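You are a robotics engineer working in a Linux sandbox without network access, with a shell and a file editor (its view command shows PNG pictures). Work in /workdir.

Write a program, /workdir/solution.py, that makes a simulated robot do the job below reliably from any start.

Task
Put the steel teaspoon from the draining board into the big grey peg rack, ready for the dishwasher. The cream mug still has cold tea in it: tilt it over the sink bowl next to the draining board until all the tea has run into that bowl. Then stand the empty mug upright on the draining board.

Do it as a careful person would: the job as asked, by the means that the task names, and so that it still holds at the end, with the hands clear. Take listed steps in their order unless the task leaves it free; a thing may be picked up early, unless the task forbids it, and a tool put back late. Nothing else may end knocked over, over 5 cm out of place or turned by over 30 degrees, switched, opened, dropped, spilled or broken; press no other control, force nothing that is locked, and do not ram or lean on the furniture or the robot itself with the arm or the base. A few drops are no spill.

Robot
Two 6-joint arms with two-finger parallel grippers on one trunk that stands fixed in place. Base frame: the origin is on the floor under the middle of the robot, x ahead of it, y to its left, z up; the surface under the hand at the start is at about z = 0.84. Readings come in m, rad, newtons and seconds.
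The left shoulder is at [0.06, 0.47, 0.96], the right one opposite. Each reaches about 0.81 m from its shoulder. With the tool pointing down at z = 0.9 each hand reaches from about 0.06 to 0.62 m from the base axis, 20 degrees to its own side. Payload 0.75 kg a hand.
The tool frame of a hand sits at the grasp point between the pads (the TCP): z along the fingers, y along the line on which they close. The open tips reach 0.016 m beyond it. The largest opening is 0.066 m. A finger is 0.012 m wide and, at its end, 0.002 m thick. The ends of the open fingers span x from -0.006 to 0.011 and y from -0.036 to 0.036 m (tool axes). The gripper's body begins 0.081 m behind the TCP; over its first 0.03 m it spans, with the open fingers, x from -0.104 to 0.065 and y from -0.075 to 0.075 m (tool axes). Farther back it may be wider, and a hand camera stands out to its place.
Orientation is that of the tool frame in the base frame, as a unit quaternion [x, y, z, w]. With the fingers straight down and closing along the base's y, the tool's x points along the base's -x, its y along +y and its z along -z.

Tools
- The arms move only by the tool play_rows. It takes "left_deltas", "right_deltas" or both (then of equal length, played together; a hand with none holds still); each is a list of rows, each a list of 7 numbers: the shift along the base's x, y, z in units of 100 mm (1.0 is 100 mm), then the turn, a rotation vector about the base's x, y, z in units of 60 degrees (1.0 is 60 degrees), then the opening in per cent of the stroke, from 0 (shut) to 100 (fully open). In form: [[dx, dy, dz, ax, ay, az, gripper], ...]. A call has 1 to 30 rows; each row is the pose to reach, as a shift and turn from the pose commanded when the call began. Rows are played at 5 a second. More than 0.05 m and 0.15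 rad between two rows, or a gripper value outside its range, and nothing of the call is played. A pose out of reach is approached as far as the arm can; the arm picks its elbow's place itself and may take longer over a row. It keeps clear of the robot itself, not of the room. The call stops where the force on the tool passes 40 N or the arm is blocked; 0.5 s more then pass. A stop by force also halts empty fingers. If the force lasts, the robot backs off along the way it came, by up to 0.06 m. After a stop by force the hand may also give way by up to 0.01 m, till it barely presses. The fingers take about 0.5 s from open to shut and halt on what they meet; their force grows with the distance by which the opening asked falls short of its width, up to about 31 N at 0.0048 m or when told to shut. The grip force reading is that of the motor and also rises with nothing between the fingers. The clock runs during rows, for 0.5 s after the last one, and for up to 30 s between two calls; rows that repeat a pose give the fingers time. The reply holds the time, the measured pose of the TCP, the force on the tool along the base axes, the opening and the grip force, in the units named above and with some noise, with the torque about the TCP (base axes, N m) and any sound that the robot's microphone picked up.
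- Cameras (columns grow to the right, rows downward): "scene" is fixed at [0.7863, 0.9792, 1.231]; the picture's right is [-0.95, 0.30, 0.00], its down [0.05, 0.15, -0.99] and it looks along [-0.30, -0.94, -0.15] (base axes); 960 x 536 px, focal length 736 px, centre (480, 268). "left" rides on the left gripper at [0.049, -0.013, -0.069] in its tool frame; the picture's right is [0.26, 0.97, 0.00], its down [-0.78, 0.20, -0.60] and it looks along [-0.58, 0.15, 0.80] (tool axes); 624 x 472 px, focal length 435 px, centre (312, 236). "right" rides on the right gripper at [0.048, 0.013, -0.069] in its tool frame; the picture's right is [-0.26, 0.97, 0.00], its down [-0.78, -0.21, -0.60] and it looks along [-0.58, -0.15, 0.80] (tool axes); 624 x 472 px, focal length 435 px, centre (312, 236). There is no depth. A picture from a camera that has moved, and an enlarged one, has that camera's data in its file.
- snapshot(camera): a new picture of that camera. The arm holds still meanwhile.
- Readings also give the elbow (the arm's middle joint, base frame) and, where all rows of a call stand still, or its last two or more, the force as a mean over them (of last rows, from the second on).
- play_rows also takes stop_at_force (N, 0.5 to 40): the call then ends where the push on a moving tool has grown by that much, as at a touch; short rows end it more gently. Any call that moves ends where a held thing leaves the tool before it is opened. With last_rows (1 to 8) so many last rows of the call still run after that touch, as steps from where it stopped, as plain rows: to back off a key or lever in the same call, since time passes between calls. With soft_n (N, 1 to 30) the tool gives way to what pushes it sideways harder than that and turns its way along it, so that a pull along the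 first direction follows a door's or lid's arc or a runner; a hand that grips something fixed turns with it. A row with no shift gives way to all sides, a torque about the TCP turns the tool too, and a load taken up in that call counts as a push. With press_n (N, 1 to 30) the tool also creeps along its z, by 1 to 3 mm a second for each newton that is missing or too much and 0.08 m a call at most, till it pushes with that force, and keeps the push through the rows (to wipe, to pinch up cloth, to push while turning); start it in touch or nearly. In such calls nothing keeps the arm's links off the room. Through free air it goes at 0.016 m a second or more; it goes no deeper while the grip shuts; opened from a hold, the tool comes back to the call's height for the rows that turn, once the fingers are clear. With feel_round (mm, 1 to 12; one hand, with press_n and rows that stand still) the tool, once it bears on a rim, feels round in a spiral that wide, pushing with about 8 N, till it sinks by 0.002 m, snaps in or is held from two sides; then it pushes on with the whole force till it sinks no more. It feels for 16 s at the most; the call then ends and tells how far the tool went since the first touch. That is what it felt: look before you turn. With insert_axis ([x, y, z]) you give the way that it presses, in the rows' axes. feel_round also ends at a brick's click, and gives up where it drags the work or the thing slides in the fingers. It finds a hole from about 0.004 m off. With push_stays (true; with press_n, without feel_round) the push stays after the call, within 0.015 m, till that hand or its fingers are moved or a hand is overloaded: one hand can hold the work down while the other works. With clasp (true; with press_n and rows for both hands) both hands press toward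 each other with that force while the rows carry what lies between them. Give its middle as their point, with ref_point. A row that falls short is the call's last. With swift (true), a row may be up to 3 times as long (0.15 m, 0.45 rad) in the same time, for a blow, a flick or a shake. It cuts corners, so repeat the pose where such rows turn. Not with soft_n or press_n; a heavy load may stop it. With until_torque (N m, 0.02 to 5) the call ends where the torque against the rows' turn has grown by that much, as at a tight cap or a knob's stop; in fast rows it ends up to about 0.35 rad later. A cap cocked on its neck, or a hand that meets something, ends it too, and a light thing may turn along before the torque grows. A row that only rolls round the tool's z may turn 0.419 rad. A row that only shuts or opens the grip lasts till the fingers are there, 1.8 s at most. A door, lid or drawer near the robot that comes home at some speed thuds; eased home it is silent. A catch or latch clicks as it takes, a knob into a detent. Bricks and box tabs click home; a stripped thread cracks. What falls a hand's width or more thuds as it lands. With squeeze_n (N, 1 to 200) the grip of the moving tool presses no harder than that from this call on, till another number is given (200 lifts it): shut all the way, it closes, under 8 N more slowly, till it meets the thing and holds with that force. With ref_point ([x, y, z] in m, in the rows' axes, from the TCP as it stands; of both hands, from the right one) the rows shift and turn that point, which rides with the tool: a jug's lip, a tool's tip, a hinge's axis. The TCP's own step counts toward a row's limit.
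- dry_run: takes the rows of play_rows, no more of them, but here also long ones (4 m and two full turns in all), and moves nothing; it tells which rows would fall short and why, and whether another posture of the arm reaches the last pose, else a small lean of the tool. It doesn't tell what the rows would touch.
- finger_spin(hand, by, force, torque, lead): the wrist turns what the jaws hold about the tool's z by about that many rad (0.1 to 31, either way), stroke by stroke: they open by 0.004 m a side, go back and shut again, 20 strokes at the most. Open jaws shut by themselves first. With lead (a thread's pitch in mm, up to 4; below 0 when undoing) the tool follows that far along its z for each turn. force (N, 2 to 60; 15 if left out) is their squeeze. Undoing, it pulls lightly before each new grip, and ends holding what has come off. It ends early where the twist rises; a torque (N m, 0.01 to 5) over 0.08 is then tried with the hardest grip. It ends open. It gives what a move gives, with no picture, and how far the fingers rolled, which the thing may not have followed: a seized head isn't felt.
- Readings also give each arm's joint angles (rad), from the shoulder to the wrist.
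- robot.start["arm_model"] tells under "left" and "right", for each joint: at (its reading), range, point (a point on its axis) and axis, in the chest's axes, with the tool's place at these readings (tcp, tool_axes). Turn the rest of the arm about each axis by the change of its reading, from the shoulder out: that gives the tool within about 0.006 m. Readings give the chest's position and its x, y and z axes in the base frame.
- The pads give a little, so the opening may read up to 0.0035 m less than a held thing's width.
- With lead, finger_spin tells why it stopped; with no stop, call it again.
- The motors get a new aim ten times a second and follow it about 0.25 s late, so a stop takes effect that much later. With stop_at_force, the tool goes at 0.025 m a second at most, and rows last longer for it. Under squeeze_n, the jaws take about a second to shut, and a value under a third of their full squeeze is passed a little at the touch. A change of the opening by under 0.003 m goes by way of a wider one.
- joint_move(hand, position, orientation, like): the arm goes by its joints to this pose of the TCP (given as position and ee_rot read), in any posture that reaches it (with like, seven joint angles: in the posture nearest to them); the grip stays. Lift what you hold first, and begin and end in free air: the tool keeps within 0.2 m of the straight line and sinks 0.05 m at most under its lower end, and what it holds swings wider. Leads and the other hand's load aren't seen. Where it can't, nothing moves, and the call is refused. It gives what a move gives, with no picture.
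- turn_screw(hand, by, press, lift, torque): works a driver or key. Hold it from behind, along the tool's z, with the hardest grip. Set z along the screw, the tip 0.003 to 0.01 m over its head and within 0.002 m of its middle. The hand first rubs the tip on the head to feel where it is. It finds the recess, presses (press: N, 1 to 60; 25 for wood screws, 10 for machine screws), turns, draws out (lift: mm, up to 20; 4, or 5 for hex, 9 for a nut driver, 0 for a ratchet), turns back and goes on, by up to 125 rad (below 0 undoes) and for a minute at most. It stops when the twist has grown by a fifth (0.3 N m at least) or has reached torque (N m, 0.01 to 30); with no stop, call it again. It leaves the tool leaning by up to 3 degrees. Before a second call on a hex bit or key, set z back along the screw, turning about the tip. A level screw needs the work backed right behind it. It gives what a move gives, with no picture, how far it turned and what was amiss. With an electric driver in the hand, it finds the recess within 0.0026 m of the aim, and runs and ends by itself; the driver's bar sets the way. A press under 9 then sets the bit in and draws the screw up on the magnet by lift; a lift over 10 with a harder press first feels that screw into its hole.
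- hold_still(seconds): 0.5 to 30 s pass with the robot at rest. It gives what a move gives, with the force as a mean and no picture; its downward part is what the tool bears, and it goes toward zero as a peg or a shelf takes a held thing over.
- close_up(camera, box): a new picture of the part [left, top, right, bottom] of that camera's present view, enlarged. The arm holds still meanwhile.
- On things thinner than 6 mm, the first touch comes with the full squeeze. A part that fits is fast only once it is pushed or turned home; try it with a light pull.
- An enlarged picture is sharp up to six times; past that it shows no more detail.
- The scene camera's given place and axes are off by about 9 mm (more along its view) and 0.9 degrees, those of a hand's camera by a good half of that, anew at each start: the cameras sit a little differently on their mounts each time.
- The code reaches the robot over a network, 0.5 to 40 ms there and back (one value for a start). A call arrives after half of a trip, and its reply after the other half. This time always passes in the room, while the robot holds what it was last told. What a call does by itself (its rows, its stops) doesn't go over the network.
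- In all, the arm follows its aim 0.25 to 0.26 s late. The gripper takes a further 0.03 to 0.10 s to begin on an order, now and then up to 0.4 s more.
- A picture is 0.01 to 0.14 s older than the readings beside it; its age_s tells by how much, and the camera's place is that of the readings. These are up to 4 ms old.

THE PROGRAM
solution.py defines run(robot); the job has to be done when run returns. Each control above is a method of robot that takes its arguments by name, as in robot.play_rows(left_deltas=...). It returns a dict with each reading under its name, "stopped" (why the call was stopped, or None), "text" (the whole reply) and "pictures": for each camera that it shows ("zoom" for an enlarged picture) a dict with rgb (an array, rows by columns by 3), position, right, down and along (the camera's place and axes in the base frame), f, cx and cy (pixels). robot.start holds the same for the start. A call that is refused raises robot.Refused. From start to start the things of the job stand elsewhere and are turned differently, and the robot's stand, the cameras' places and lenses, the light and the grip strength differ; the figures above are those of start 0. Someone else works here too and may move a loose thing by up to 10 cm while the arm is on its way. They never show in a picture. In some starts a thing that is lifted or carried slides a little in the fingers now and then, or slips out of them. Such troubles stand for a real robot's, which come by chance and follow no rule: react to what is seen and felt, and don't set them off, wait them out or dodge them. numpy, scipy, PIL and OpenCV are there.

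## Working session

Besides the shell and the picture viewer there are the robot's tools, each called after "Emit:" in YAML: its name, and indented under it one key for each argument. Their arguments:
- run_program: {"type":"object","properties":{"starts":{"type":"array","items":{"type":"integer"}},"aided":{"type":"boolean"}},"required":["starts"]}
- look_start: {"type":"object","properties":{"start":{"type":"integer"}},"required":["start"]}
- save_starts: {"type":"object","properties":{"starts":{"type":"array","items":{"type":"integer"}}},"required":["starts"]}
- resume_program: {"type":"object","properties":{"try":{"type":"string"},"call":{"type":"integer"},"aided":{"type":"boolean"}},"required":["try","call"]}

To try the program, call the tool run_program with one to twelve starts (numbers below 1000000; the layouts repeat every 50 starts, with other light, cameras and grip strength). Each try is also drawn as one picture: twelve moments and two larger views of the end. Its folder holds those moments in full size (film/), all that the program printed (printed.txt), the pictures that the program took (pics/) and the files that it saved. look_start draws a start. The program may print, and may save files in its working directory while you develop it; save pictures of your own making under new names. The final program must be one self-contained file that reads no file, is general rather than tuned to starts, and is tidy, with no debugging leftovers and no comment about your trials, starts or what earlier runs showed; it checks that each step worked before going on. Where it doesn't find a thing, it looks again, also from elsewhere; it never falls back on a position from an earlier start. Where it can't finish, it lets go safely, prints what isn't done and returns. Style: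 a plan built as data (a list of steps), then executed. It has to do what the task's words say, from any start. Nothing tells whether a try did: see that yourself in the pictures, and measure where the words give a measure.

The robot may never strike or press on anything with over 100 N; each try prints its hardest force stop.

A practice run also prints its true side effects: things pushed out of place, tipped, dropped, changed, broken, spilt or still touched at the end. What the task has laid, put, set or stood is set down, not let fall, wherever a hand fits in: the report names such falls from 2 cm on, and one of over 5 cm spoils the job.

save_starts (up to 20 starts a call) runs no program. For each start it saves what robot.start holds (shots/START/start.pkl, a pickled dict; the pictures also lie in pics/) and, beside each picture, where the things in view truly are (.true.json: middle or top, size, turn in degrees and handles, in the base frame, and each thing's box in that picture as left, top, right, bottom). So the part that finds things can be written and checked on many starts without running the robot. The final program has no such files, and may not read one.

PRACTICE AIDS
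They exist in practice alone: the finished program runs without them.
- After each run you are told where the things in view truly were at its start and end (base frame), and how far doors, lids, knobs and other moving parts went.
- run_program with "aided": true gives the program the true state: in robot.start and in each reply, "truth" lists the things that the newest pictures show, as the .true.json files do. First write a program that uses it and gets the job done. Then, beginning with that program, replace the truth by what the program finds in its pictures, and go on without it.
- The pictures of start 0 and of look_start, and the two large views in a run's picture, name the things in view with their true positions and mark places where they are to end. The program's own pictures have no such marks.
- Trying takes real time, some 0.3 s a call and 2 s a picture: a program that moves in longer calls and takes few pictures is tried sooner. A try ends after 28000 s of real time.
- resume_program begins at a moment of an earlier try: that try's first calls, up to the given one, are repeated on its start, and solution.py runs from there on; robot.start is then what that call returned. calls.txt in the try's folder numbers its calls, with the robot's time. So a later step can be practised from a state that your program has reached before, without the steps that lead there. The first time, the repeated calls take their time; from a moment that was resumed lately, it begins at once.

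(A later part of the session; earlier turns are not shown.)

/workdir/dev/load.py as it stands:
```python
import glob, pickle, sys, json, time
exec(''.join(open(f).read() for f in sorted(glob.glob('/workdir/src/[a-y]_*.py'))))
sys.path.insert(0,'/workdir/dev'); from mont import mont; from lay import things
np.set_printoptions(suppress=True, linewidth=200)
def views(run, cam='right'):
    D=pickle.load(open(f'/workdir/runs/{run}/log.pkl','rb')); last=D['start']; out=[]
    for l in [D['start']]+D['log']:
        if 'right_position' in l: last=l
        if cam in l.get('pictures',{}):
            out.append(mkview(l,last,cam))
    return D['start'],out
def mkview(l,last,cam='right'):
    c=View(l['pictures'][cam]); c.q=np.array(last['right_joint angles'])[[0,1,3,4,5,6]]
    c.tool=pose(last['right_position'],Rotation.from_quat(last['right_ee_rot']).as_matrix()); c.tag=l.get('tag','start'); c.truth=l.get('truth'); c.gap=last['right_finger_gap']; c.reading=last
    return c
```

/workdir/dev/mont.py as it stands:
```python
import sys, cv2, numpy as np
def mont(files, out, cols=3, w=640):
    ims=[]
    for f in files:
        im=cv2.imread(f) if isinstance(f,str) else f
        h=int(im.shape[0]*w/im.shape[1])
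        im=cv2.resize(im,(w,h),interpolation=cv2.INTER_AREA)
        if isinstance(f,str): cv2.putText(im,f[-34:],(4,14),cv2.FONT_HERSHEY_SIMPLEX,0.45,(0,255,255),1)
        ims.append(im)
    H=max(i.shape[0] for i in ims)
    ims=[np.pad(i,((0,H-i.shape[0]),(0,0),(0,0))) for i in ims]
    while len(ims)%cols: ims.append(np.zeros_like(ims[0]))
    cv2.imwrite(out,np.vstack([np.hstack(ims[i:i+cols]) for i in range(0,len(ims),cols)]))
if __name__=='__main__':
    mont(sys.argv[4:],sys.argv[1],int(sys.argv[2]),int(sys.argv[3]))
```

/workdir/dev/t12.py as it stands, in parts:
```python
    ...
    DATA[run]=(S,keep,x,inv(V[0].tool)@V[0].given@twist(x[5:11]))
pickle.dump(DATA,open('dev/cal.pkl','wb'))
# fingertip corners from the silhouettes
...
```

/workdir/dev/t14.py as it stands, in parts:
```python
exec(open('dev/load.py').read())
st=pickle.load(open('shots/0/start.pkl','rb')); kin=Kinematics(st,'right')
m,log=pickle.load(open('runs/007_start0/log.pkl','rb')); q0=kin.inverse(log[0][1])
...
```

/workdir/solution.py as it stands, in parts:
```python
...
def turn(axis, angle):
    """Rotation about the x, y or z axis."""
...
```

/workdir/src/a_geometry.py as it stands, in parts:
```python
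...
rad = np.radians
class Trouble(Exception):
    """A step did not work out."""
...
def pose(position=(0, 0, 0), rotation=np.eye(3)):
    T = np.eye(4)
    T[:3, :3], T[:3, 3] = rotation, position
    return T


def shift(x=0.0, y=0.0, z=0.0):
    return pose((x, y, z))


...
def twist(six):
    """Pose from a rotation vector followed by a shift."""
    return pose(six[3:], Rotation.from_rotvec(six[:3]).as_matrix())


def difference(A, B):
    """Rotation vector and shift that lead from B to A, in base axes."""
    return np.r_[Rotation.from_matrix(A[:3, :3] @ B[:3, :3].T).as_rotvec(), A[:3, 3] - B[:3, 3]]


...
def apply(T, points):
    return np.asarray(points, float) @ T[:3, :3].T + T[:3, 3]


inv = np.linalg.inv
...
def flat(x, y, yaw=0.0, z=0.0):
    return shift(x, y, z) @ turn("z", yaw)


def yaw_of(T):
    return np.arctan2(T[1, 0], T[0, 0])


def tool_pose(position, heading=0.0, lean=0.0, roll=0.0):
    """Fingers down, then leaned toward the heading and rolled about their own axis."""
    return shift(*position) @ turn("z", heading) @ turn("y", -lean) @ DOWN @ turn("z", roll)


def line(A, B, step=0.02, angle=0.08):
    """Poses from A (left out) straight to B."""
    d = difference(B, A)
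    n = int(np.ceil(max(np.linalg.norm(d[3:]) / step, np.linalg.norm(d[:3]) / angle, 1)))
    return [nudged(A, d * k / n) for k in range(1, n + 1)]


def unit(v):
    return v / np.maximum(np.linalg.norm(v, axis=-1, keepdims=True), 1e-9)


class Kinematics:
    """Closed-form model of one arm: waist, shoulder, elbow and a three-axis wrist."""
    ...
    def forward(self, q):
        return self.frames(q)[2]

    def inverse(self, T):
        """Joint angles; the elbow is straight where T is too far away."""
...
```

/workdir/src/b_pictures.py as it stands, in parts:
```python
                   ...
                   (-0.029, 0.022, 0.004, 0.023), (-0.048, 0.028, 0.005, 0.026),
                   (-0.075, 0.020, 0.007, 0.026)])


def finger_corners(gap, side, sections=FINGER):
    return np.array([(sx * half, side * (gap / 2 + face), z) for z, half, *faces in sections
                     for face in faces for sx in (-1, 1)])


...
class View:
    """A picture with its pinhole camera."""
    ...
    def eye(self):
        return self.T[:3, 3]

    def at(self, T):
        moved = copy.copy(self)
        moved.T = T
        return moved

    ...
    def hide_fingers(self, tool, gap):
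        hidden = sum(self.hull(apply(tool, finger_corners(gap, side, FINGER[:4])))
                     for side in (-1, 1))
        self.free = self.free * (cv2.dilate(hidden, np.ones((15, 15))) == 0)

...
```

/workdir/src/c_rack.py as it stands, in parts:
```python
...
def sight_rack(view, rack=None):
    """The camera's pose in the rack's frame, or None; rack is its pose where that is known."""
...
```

```bash
cd /workdir; cat > src/h_hand.py <<'EOF'
# ---------------------------------------------------------------- the right hand

STROKE = 0.066
SHOULDER_PLAY = np.array([0, 0.04, 0, 0, 0, 0])  # how far friction holds a rising shoulder back


def row(change, opening):
    return [*map(float, np.r_[change[3:] / 0.1, change[:3] / rad(60), 100 * opening / STROKE])]


def reading(reply, side="right"):
    return pose(reply[side + "_position"], Rotation.from_quat(reply[side + "_ee_rot"]).as_matrix())


class Hand:
    """Moves the right hand and takes its pictures, both in the calibrated frame."""

    def __init__(self, robot):
        self.robot, self.arm = robot, Kinematics(robot.start, "right")
        self.offsets, self.mount = np.zeros(6), np.eye(4)  # found by calibration
        self.trim = np.zeros(6)  # what the soft joints need on top of their goal
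        self.opening, self.rising = STROKE, False
        self.note(robot.start)
        self.restart()
        camera = View(robot.start["pictures"]["right"])
        self.lens = camera.at(inv(self.read) @ camera.T)  # the camera in the tool's frame

    def note(self, reply):
        self.reply, self.read = reply, reading(reply)
        self.joints = np.array(reply["right_joint angles"])[[0, 1, 3, 4, 5, 6]]
        self.gap = reply["right_finger_gap"]

    def restart(self):
        """Go on from where the arm is; what it was last told is known only roughly."""
        self.goal, self.rising, self.anchored = self.arm.inverse(self.read), False, False
        self.aim = self.arm.forward(self.goal + self.trim)

    def corrected(self, T, joints):
        return self.arm.forward(joints + self.offsets) @ inv(self.arm.forward(joints)) @ T

    @property
    def tool(self):
        """Where the tool is."""
        return self.corrected(self.read, self.joints)

    @property
    def target(self):
        """Where the tool was last sent."""
        return self.arm.forward(self.goal + self.offsets)

    def slack(self, T):
        return self.arm.slack(self.arm.inverse(T) - self.offsets)

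    def play(self, path, **options):
        """Follow true joint angles, a row each. False where a touch ended it."""
        aims = [self.aim]
        for q in np.array(path) - self.offsets:
            if self.arm.slack(q) < -0.05:
                raise Trouble("a pose is out of the arm's reach")
            if abs(q[1] - self.goal[1]) > 1e-4:
                self.rising = q[1] < self.goal[1]
            self.goal = q
            aims += line(aims[-1], self.arm.forward(q + self.trim - self.rising * SHOULDER_PLAY),
                         0.048, 0.145)
        for first in range(1, len(aims), 30):
            batch = aims[first:first + 30]
            rows = [row(difference(aim, self.aim), self.opening) for aim in batch]
            self.note(self.robot.play_rows(right_deltas=rows, **options))
            self.aim = batch[-1]
            if self.reply["stopped"]:
                self.restart()
                if "as much as was asked" not in self.reply["stopped"]:
                    raise Trouble(self.reply["stopped"])
                return False
        return True

    def follow(self, poses, **options):
        return self.play([self.arm.inverse(T) for T in poses], **options)

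    def slide(self, T, step=0.015, angle=0.08, **options):
        """Go straight to a pose."""
        return self.follow(line(self.target, T, step, angle), **options)

    def anchor(self):
        """In free air: tell the arm its pose outright, so that rows count from a known one."""
        if not self.anchored:
            self.trim = np.zeros(6)
            self.aim, self.anchored = self.arm.forward(self.goal), True
            self.note(self.robot.joint_move(
                hand="right", position=self.aim[:3, 3].tolist(),
                orientation=Rotation.from_matrix(self.aim[:3, :3]).as_quat().tolist(),
                like=list(self.reply["right_joint angles"])))

    def swing(self, T):
        """Go to a pose by the joints, through free air."""
        self.anchor()
        first, last = self.goal + self.offsets, self.arm.inverse(T)
        steps = np.abs((last - first) / (0.05, 0.05, 0.07, 0.1, 0.1, 0.13)).max()
        self.play([*np.linspace(first, last, int(steps) + 2)[1:], last, last])

    def settle(self, T, tolerance=0.0012):
        """Work off the joints' lag at a pose, the shoulder always arriving from above."""
        wanted = self.arm.inverse(T)
        for _ in range(5):
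            self.play([wanted - 0.4 * SHOULDER_PLAY] * 2 + [wanted] * 3)
            miss = difference(self.tool, T)
            if np.linalg.norm(miss * (0.1, 0.1, 0.1, 1, 1, 1)) < 1.5 * tolerance:
                break
            self.trim = np.clip(self.trim + 0.8 * (wanted - self.arm.inverse(self.tool)),
                                -0.08, 0.08)

    def wait(self, rows):
        self.play([self.goal + self.offsets] * rows)

    def grip(self, opening, rows=5, **options):
        self.opening = opening
        self.play([self.goal + self.offsets] * rows, **options)

    def look(self):
        view = View(self.robot.snapshot(camera="right")["pictures"]["right"])
        view.T = self.corrected(view.given, self.joints) @ self.mount
        view.hide_fingers(self.tool, self.gap)
        return view

    def facing(self, point, distance, heading=0.0, lean=0.0, roll=0.0):
        """The tool's pose from which the camera sees a point between the open fingers."""
        T = tool_pose((0, 0, 0), heading, lean, roll)
        ahead = apply(T @ self.lens.T, distance * unit(np.array([0.05, -0.08, 1])))
        return shift(*(point - ahead)) @ T

    def calibrate(self, sightings):
        """Fit the joints' offsets and the camera's mount to sightings of the rack.

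        A sighting is (joint angles, camera pose as read, camera pose in the rack's frame).
        Gives the rack's pose and each sighting's misfit, about 1 for a good one.
        """
        likely = np.r_[rad([0.5, 0.5, 4, 4, 4, 0.4, 0.4, 0.4]), 0.004, 0.004, 0.004]

        def misses(x):
            self.offsets, self.mount = np.r_[0, x[:5]], twist(x[5:11])
            rows = [difference(self.corrected(given, joints) @ self.mount, flat(*x[11:]) @ seen)
                    for joints, given, seen in sightings]
            return np.r_[np.ravel(rows / np.repeat([rad(0.12), 0.001], 3)), x[:11] / likely]

        rack = sightings[-1][1] @ inv(sightings[-1][2])
        first = least_squares(misses, np.r_[np.zeros(11), rack[:2, 3], yaw_of(rack)], loss="soft_l1")
        best = least_squares(misses, first.x, loss="cauchy", f_scale=3).x
        misfit = np.sqrt((misses(best)[:-11].reshape(-1, 6) ** 2).mean(1))
        return flat(*best[11:]), misfit


EOF
python3 - <<'EOF'
import re
s=open('/workdir/src/b_pictures.py').read()
s=s.replace('''                   (-0.075, 0.020, 0.007, 0.026)])
''','''                   (-0.075, 0.020, 0.007, 0.026)])
FINGER_X = 0.003  # the fingers' middle line lies this far along the tool's x
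''').replace("np.array([(sx * half, side * (gap / 2 + face), z) for z, half, *faces in sections\n                     for face in faces for sx in (-1, 1)])",
"np.array([(FINGER_X + sx * half, side * (gap / 2 + face), z)\n                     for z, half, *faces in sections for face in faces for sx in (-1, 1)])")
open('/workdir/src/b_pictures.py','w').write(s)
EOF
cat > dev/t15.py <<'EOF'
exec(open('dev/load.py').read())
class R: start=pickle.load(open('shots/0/start.pkl','rb'))
h=Hand(R); kin=h.arm
corners=[np.array([x,y,0.90]) for x in (0.284,0.434) for y in (-0.216,-0.10)]
c0=np.array([0.36,-0.166,0.90]); inset=np.array([0.05,-0.05,0])
C=[]
for hd in range(-90,91,30):
  for ln in (-15,0,15,30,45):
    for rl in range(-180,180,30):
      for d in (0.27,):
        Ts=[h.facing(c+inset,d,rad(hd),rad(ln),rad(rl)) for c in corners]
        if min(h.slack(T) for T in Ts)>0.15 and min(T[2,3] for T in Ts)>1.01 and max(T[0,3] for T in Ts)<0.6 and min(T[0,3] for T in Ts)>0.17 and min(-(T@h.lens.T)[2,2] for T in Ts)>0.72: C.append((hd,ln,rl,d))
print(len(C))
def J(T,cam=True):
    q=kin.inverse(T); M=h.lens.T
    def f(x):
        A=kin.forward(q+np.r_[0,x[:5]])
        return inv(flat(*x[11:]))@(A@M@twist(x[5:11]) if cam else A)
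    return np.array([difference(f(e*1e-5),f(0*e))/1e-5 for e in np.eye(14)]).T
W=1/np.repeat([rad(0.12),0.001],3)
Js=[J(h.facing(c0+inset,d,rad(hd),rad(ln),rad(rl)))*W[:,None] for hd,ln,rl,d in C]
P0=np.diag(1/np.r_[rad([0.5, 0.5, 4, 4, 4, 0.4, 0.4, 0.4]), 0.004, 0.004, 0.004,1,1,1]**2)
tests=[tool_pose((0.38,-0.08,0.86),rad(a),rad(10)) for a in (-60,0,60,120)]+[tool_pose((0.55,-0.06,0.92),rad(a),rad(40)) for a in (0,40,80)]
Jt=[J(T,False)[3:] for T in tests]+[J(shift(z=0.15)@T)[3:] for T in tests]
def cost(idx):
    S=inv(P0+sum(Js[i].T@Js[i] for i in idx)); return np.sqrt(np.mean([np.trace(j@S@j.T) for j in Jt]))*1000
first=C.index((0,0,0,0.27)) if (0,0,0,0.27) in C else 0
idx=[first]
for n in range(6):
    idx.append(min((i for i in range(len(C)) if i not in idx),key=lambda i:cost(idx+[i]))); print(C[idx[-1]],cost(idx))
for i in idx: T=h.facing(c0+inset,C[i][3],*rad(C[i][:3])); print(C[i],T[:3,3].round(2),kin.inverse(T).round(2),(T@h.lens.T)[:3,2].round(2))
for cand in ([(0,-10,0),(70,0,0),(30,30,120),(30,30,-150),(-30,20,-90),(-60,0,0)],):
    Js=[J(h.facing(c0+inset,0.27,*rad(a)))*W[:,None] for a in cand]; print(cost(range(len(cand))))
    for a in cand:
        Ts=[h.facing(c+inset,0.27,*rad(a)) for c in corners]; print(a,np.round([h.slack(T) for T in Ts],2),Ts[0][:3,3].round(2),Ts[3][:3,3].round(2),kin.inverse(Ts[0]).round(2))
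EOF
python3 dev/t15.py
```

```text
118
(90, 45, -180, 0.27) 3.0821242557171518
(-30, 45, 150, 0.27) 1.705537378707597
(-30, -15, -120, 0.27) 1.3235334124462945
(0, 15, 60, 0.27) 1.1751509068668953
(-60, 30, -120, 0.27) 1.0698364352925045
(90, 45, -150, 0.27) 0.9886113543460051
(0, 0, 0, 0.27) [ 0.32 -0.21  1.06] [ 0.8   0.03  1.54 -0.    1.57  0.8 ] [ 0.58 -0.15 -0.8 ]
(90, 45, -180, 0.27) [ 0.42 -0.26  1.08] [0.18 0.03 1.67 0.79 1.35 1.61] [-0.15  0.16 -0.98]
(-30, 45, 150, 0.27) [ 0.38 -0.16  1.07] [ 1.09  0.26  1.38 -0.78  1.55 -2.02] [ 0.06 -0.22 -0.97]
(-30, -15, -120, 0.27) [ 0.44 -0.33  1.04] [ 0.27  0.26  1.3   0.19  1.76 -1.28] [-0.02  0.68 -0.73]
(0, 15, 60, 0.27) [ 0.33 -0.13  1.04] [ 1.    0.15  1.45 -0.22  1.4   2.07] [ 0.36 -0.58 -0.73]
(-60, 30, -120, 0.27) [ 0.31 -0.22  1.06] [ 1.03  0.12  1.52 -0.46  1.76 -0.04] [ 0.63  0.06 -0.77]
(90, 45, -150, 0.27) [ 0.46 -0.28  1.07] [0.13 0.17 1.52 0.79 1.39 2.1 ] [-0.42  0.27 -0.87]
1.5536939229447069
(0, -10, 0) [0.48 0.44 0.33 0.09] [ 0.27 -0.26  1.07] [ 0.42 -0.14  1.07] [ 0.72 -0.12  1.67  0.12  1.72  0.73]
(70, 0, 0) [0.64 0.64 0.59 0.52] [ 0.29 -0.35  1.06] [ 0.44 -0.23  1.06] [ 0.47 -0.32  1.9   0.    1.56 -0.75]
(30, 30, 120) [0.36 0.17 0.77 0.57] [ 0.27 -0.22  1.07] [ 0.42 -0.1   1.07] [ 1.03 -0.4   2.04 -0.28  1.05  2.69]
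(30, 30, -150) [0.36 0.78 0.15 0.46] [ 0.35 -0.32  1.08] [ 0.5  -0.2   1.08] [ 0.46 -0.44  2.04  0.04  1.02 -2.7 ]
(-30, 20, -90) [0.7  0.67 0.87 0.73] [ 0.23 -0.32  1.05] [ 0.38 -0.2   1.05] [ 1.03 -0.46  2.1  -0.35  1.5   0.01]
(-60, 0, 0) [ 0.62  0.47  0.43 -0.15] [ 0.3  -0.18  1.06] [ 0.45 -0.06  1.06] [ 0.89  0.05  1.52 -0.    1.58  1.94]
```

```bash
cd /workdir; cat > src/m_survey.py <<'EOF'
# ---------------------------------------------------------------- finding the rack

LOOKOUTS = [(0.30, -0.22, 1.15), (0.24, -0.12, 1.15), (0.36, -0.32, 1.15), (0.22, -0.32, 1.15)]
# Heading, lean and roll (degrees) of the tool for the calibration's pictures.
CALIBRATION_VIEWS = [(0, 0, 0), (0, 15, 60), (90, 45, -150), (60, 35, 180), (-60, 30, -120),
                     (-30, -15, -120), (-30, 45, 150), (70, 0, 0), (30, 30, -150), (-30, 20, -90)]


def park_left_hand(robot):
    here = reading(robot.start, "left")
    if here[1, 3] < 0.4:
        poses = line(here, pose((0.31, 0.47, max(here[2, 3], 1.15)), here[:3, :3]), 0.03)
        reply = robot.play_rows(left_deltas=[row(difference(T, here), STROKE) for T in poses])
        if reply["left_position"][1] < 0.4:
            raise Trouble("the left hand is still in the way")


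def rack_corner(rack):
    """A point in the rack's near left corner."""
    return apply(rack, (0.05 - RACK_HALF, RACK_HALF - 0.05, 0.9))


def calibrate(hand):
    sightings, rack = [], None

    def sight(T):
        hand.swing(T)
        view = hand.look()
        seen = sight_rack(view)
        if seen is not None:
            sightings.append((hand.joints, view.given, seen))
        return seen is not None

    if not any(sight(tool_pose(spot)) for spot in LOOKOUTS):
        raise Trouble("the rack is not in sight")
    rack, misfit = hand.calibrate(sightings)
    for angles in CALIBRATION_VIEWS:
        T = hand.facing(rack_corner(rack), 0.27, *rad(angles))
        if hand.slack(T) > 0.03 and sight(T):
            rack, misfit = hand.calibrate(sightings)
            if (misfit < 2).sum() >= 8:
                break
    print('calib', misfit.round(1), np.degrees(hand.offsets).round(1), (hand.mount[:3, 3] * 1000).round(1))
    hand.sightings = sightings
    return rack


EOF
cat > dev/common_exp.py <<'EOF'
import pickle, time
np.set_printoptions(suppress=True, linewidth=200)
LOG = []
class Spy:
    """Dev wrapper: keeps the newest truth."""
    def __init__(s, robot):
        s.r, s.start, s.Refused, s.truth = robot, robot.start, robot.Refused, {}
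        s.take(robot.start)
    def take(s, rep):
        tr = rep.get('truth')
        if tr:
            for t in (tr['things'] if isinstance(tr, dict) else tr): s.truth.setdefault(t['name'], {}).update(t)
        return rep
    def __getattr__(s, name):
        f = getattr(s.r, name)
        return lambda **kw: s.take(f(**kw))
def to_cal(spy, hand, rack):
    a = np.array(spy.truth['grey peg rack']['top'][:2]) - hand.arm.shoulder[:2]; b = rack[:2, 3] - hand.arm.shoulder[:2]
    S = shift(*hand.arm.shoulder[:2])
    return S @ turn('z', np.arctan2(b[1], b[0]) - np.arctan2(a[1], a[0])) @ inv(S)
def true_things(spy, C):
    s, m = spy.truth['teaspoon'], spy.truth['tea-stained mug']
    return dict(spoon=C @ flat(*s['centre'][:2], rad(s['yaw'])), mug=C @ flat(*m['centre'][:2], rad(m['yaw'])) @ shift(x=-0.019),
                sink=apply(C, spy.truth['right sink bowl']['centre']), C=C)
def keep(view, hand, tag, **more):
    LOG.append(dict(tag=tag, jpg=cv2.imencode('.png', view.rgb)[1], T=view.T, given=view.given, f=view.f, centre=view.centre, tool=hand.tool, gap=hand.gap, joints=hand.joints, **more))
    return view
EOF
cat > dev/e1.py <<'EOF'
def run(robot):
    spy = Spy(robot); hand = Hand(spy)
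    park_left_hand(spy)
    rack = calibrate(hand)
    C = to_cal(spy, hand, rack)
    print('rack', rack[:2, 3].round(4), np.degrees(yaw_of(rack)).round(2), 'waist', np.degrees(yaw_of(C)).round(2), 'radial', ((apply(C, spy.truth['grey peg rack']['top'])[:2] - rack[:2, 3]) * 1000).round(1))
    at = lambda x, y, z: apply(rack, (x - RACK_HALF, y + RACK_HALF, z))
    def shot(tag, p, d, *ang):
        T = hand.facing(p, d, *rad(ang))
        if hand.slack(T) < 0.02 or T[2, 3] < 0.985: print('skip', tag, T[:3, 3].round(2), round(hand.slack(T), 2)); return
        hand.swing(T); v = hand.look(); keep(v, hand, tag, rack=rack, **true_things(spy, C))
    shot('S0', at(0.10, 0.08, 0.845), 0.36, 20, 0, 0)
    shot('S1', at(0.03, 0.08, 0.845), 0.28, 10, -10, 0)
    shot('K1', at(0.08, 0.18, 0.84), 0.32, 55, 10, 0)
    shot('M2', at(0.19, 0.08, 0.89), 0.27, 40, 5, 0)
    shot('S3', at(0.03, 0.08, 0.845), 0.26, 45, 20, -90)
    shot('M3', at(0.19, 0.08, 0.89), 0.25, 10, 40, -110)
    shot('S4', at(0.03, 0.08, 0.845), 0.26, 60, 20, 90)
    shot('S2', at(0.03, 0.08, 0.845), 0.26, 85, 30, 180)
    shot('M1', at(0.19, 0.08, 0.89), 0.25, 75, 40, 170)
    pickle.dump(dict(log=LOG, sightings=hand.sightings, offsets=hand.offsets, mount=hand.mount), open('log.pkl', 'wb'))
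EOF
cat > dev/build.sh <<'EOF'
#!/bin/bash
cd /workdir; cat src/[a-y]_*.py dev/common_exp.py dev/$1.py > solution.py; python3 -m py_compile solution.py
EOF
chmod +x dev/build.sh; dev/build.sh e1
```

```text
(no output)
```

Emit:
run_program:
  starts: [0,3,13]
  aided: true

```text
start 0: the program ran to its end; ended at 87 s after 44 calls; force stops 0; side effects: none; picture: runs/008_start0/film.png
truly, at the start (base frame, m): teaspoon middle [0.387, -0.077, 0.846], turned 5.0 degrees; grey peg rack top [0.624, -0.416, 0.852], turned -90.0 degrees; tea-stained mug middle [0.569, -0.076, 0.887], turned 75.0 degrees; right sink bowl middle [0.604, 0.239, 0.69], turned -90.0 degrees; draining board top [0.59, -0.35, 0.84], turned -90.0 degrees; grey peg rack middle [0.624, -0.416, 0.891], turned -90.0 degrees
truly, at the end (base frame, m): teaspoon middle [0.387, -0.077, 0.846], turned 5.0 degrees; tea-stained mug middle [0.569, -0.076, 0.887], turned 75.0 degrees; right sink bowl middle [0.604, 0.239, 0.69], turned -90.0 degrees; grey peg rack middle [0.624, -0.416, 0.891], turned -90.0 degrees; green-backed sponge middle [0.938, -0.035, 1.025]; steel wool scourer middle [0.935, -0.008, 1.049], turned -90.0 degrees; worn yellow sponge middle [0.932, 0.026, 0.862]
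calib [0.3 0.2 0.3 0.2 0.3 0.2] [ 0.   0.1  0.  -0.9 -2.6 -7.5] [-3.4  1.5  6.8]
rack [ 0.6313 -0.4189] -0.44 waist -0.35 radial [-7.  -0.6]
skip S3 [ 0.43 -0.19  0.98] 0.82

start 3: the program ran to its end; ended at 70 s after 32 calls; force stops 0; side effects: none; picture: runs/008_start3/film.png
truly, at the start (base frame, m): teaspoon middle [0.436, -0.082, 0.846], turned 2.0 degrees; grey peg rack top [0.679, -0.366, 0.852], turned -90.0 degrees; tea-stained mug middle [0.592, -0.049, 0.887], turned 164.0 degrees; right sink bowl middle [0.654, 0.289, 0.69], turned -90.0 degrees; draining board top [0.64, -0.3, 0.84], turned -90.0 degrees
truly, at the end (base frame, m): teaspoon middle [0.436, -0.082, 0.846], turned 2.0 degrees; tea-stained mug middle [0.592, -0.049, 0.887], turned 164.0 degrees; right sink bowl middle [0.654, 0.289, 0.69], turned -90.0 degrees; grey peg rack middle [0.679, -0.366, 0.891], turned -90.0 degrees
calib [0.2 0.3 0.3 0.4 0.3] [ 0.   0.1 -0.1 -0.7  2.4 -1.3] [ 2.7 -0.1 -1.2]
rack [ 0.6732 -0.3686] 0.02 waist -0.15 radial [6. 1.]
skip S0 [ 0.38 -0.07  1.08] -0.15
skip S1 [ 0.38 -0.04  1.03] -0.15
skip M2 [ 0.52 -0.1   1.04] -0.15
skip S3 [ 0.47 -0.15  0.98] 0.82
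skip M1 [ 0.6  -0.06  1.05] -0.15

start 13: the program ran to its end; ended at 82 s after 40 calls; force stops 0; side effects: none; picture: runs/008_start13/film.png
truly, at the start (base frame, m): teaspoon middle [0.327, -0.127, 0.845], turned -123.0 degrees; grey peg rack top [0.557, -0.466, 0.852], turned -90.0 degrees; tea-stained mug middle [0.465, -0.135, 0.887], turned 90.0 degrees; right sink bowl middle [0.554, 0.189, 0.69], turned -90.0 degrees; draining board top [0.54, -0.4, 0.84], turned -90.0 degrees; grey peg rack middle [0.557, -0.466, 0.891], turned -90.0 degrees; dishwasher start key middle [0.261, -0.59, 0.776], slid to -0.0 (shut 0.0, open 0.002); lower wire basket middle [0.808, -0.522, 1.112], turned -90.0 degrees
truly, at the end (base frame, m): teaspoon middle [0.327, -0.127, 0.845], turned -123.0 degrees; tea-stained mug middle [0.465, -0.135, 0.887], turned 90.0 degrees; right sink bowl middle [0.554, 0.189, 0.69], turned -90.0 degrees; grey peg rack middle [0.557, -0.466, 0.891], turned -90.0 degrees; green-backed sponge middle [0.887, -0.085, 1.025]
truly, parts that move: dishwasher start key slides from 0 (shut) to 2 (open) mm: -0 at the start, -0 to -0 on the way, -0 at the end
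calib [0.4 0.6 0.7 0.3 0.3 0.3] [ 0.   0.3 -0.4 -1.5 -0.1  0.9] [-1.7  3.5  0. ]
rack [ 0.5593 -0.4725] -0.49 waist -0.74 radial [-2.3  0. ]
skip S3 [ 0.36 -0.25  0.98] 0.71
```

```bash
cd /workdir; python3 dev/t12.py | head -5; python3 dev/mont.py dev/m1.png 4 460 $(ls runs/008_start0/pics/*right.png | sed -n 2,13p)
```

```text
004_start0 ['start', 'v2', 'v3', 'v4', 'v5', 'v6', 'v7', 'v8', 'v9', 'v10', 'v11', 'v13', 'v14', 'v15', 'v16', 'v17', 'v18', 'v19'] [ 0.05  0.01 -0.91 -2.56 -7.66 -0.09 -0.12 -0.11] [-3.5  1.4  7. ] [ 0.6319 -0.4186 -0.0062] [0.27 0.24 0.23 0.23 0.25 0.33]
004_start1 ['start', 'v0', 'v1', 'v2', 'v3', 'v4', 'v5', 'v6', 'v7', 'v8', 'v9', 'v10', 'v11', 'v12', 'v13', 'v14', 'v15', 'v16', 'v17', 'v18', 'v19'] [-0.19  0.08 -1.76  1.48 -0.05  0.4   0.2   0.13] [ 1.4 -1.6 -4.6] [ 0.5591 -0.4228 -0.0134] [1.25 0.78 0.32 0.42 0.37 0.35]
004_start9 ['start', 'v0', 'v1', 'v2', 'v3', 'v4', 'v5', 'v6', 'v7', 'v8', 'v9', 'v10', 'v11', 'v12', 'v13', 'v14', 'v15', 'v16', 'v17', 'v18', 'v19'] [ 0.01  0.09 -5.49  1.42  2.5   0.46 -0.03 -0.03] [0.4 0.7 4.1] [ 0.607  -0.4386 -0.0291] [1.22 0.98 0.48 0.3  0.56 0.77]
004_start19 ['start', 'v0', 'v1', 'v2', 'v3', 'v4', 'v5', 'v6', 'v7', 'v8', 'v9', 'v10', 'v11', 'v12', 'v13', 'v14', 'v15', 'v16', 'v17', 'v18', 'v19'] [-0.15  0.14 -0.35 -2.37  0.02 -0.1   0.13  0.09] [-2.5  1.2 -6.9] [ 0.5852 -0.4166 -0.0087] [2.9  1.15 1.14 1.04 2.4  1.3 ]
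006_start0 ['start', 'v1', 'v2', 'v3', 'v4', 'v5', 'v6'] [ 0.35 -0.25 -0.95 -2.59 -7.71 -0.15 -0.11 -0.11] [-3.9  1.4  7.6] [ 0.6333 -0.4178 -0.0057] [0.6  1.39 0.66 0.93 1.31 2.56]
```

View /workdir/dev/m1.png

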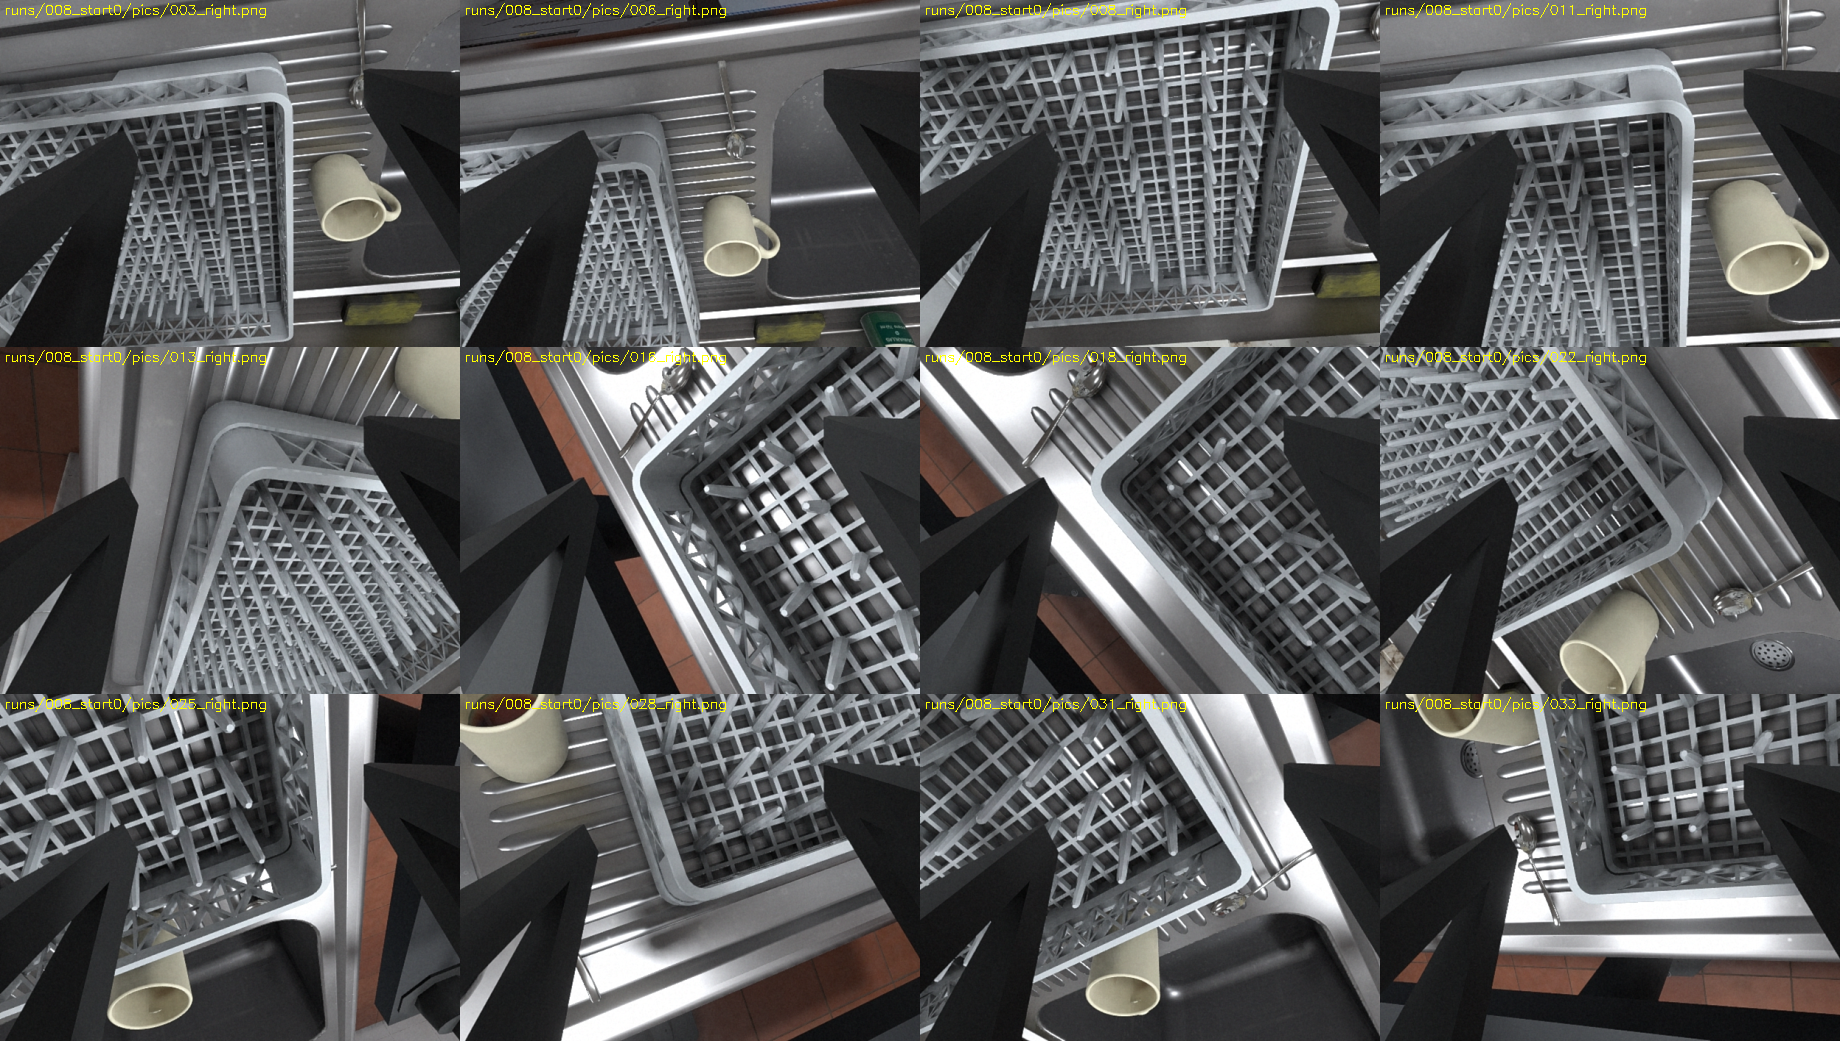

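```bash
cd /workdir; cat >> dev/load.py <<'EOF'
def picviews(run):
    s=int(run.split('start')[1]); R=type('R',(),dict(start=pickle.load(open(f'/workdir/shots/{s}/start.pkl','rb')))); h=Hand(R); out=[]
    for f in sorted(glob.glob(f'/workdir/runs/{run}/pics/*right.png'))[1:]:
        j=json.load(open(f[:-3]+'json')); j=j.get('camera',j) if isinstance(j.get('camera'),dict) else j
        j['rgb']=cv2.imread(f)[...,::-1]; v=View(j); v.tool=v.given@inv(h.lens.T); v.hide_fingers(v.tool,0.066); v.tag=f[-13:-10]; v.q=h.arm.inverse(v.tool); out.append(v)
    return h,out
def logviews(run):
    D=pickle.load(open(f'/workdir/runs/{run}/log.pkl','rb')); out={}
    for l in D['log']:
        if 'jpg' not in l: continue
        v=View(dict(rgb=cv2.imdecode(l['jpg'],1),right=l['T'][:3,0],down=l['T'][:3,1],along=l['T'][:3,2],position=l['T'][:3,3],f=l['f'],cx=l['centre'][0]+.5,cy=l['centre'][1]+.5))
        v.hide_fingers(l['tool'],l['gap']); v.l=l; v.tag=l['tag']; out[l['tag']]=v
    return out
EOF
cat runs/008_start0/pics/003_right.json; cat > dev/t16.py <<'EOF'
exec(open('dev/load.py').read())
DATA=pickle.load(open('dev/cal.pkl','rb'))
kin=Kinematics(pickle.load(open('shots/0/start.pkl','rb')),'right')
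for run,(S,keep,x,M) in DATA.items():
    def misses(x):
        dq=np.r_[0,x[:5]]; rack=twist(np.r_[x[15:17],0,0,0,x[14]])@flat(*x[11:14])
        out=[difference(kin.forward(q+dq)@inv(kin.forward(q))@G@twist(x[5:11]), rack@L)/np.repeat([rad(0.12),0.001],3) for q,G,L in S]
        return np.r_[np.ravel(out), x[:11]/np.r_[rad([1,1,4,3,5]),rad([.4]*3),[0.004]*3], x[14:]/[0.01,0.01,0.01]]
    r=least_squares(misses,np.r_[x,0,0,0],loss='cauchy'); y=r.x; sd=np.sqrt(np.diag(inv(r.jac.T@r.jac)))*0.35
    print(run,np.degrees(y[:8]).round(2),(y[8:11]*1000).round(1),y[11:14].round(4),'z',(y[14]*1000).round(1),'+-',(sd[14]*1000).round(1),'tilt',np.degrees(y[15:]).round(2),np.median(abs(r.fun[:len(S)*6].reshape(-1,6)),0).round(2))
EOF
python3 dev/t16.py
```

```text
{"position": [0.2513, -0.2064, 1.2156], "right": [0.2555, 0.9668, -0.0115], "down": [0.7805, -0.1992, 0.5926], "along": [0.5706, -0.1603, -0.8054], "f": 435.1, "cx": 312.0, "cy": 236.0, "age_s": 0.016}004_start0 [ 0.04 -0.05 -0.93 -2.51 -7.69 -0.09 -0.14 -0.09] [-3.5  1.4  6.9] [ 0.6322 -0.4191 -0.0063] z 0.1 +- 0.8 tilt [-0.02 -0.01] [0.2  0.12 0.17 0.18 0.13 0.27]
004_start1 [-0.49 -0.11 -1.84  1.43 -0.15  0.29  0.22  0.12] [ 1.2 -1.6 -4.9] [ 0.5709 -0.4205 -0.0115] z -0.1 +- 0.7 tilt [ 0.12 -0.61] [0.15 0.18 0.13 0.19 0.21 0.17]
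004_start9 [-0.34 -0.22 -5.31  1.51  2.4   0.36  0.03  0.03] [0.3 0.8 3.7] [ 0.6165 -0.4298 -0.0277] z 3.2 +- 0.6 tilt [ 0.42 -0.52] [0.19 0.13 0.21 0.13 0.24 0.13]
004_start19 [-0.01 -0.13 -0.43 -2.38 -0.47 -0.02  0.06  0.06] [-3.3  1.4 -5.7] [ 0.5896 -0.4167 -0.0007] z -1.2 +- 0.7 tilt [-0.04 -0.12] [0.12 0.18 0.11 0.12 0.17 0.22]
006_start0 [ 0.07 -0.13 -0.88 -2.38 -7.71 -0.08 -0.13 -0.09] [-3.5  1.8  6.6] [ 0.63   -0.4182 -0.006 ] z 1.8 +- 1.2 tilt [0.02 0.09] [0.06 0.15 0.1  0.25 0.15 0.18]
```

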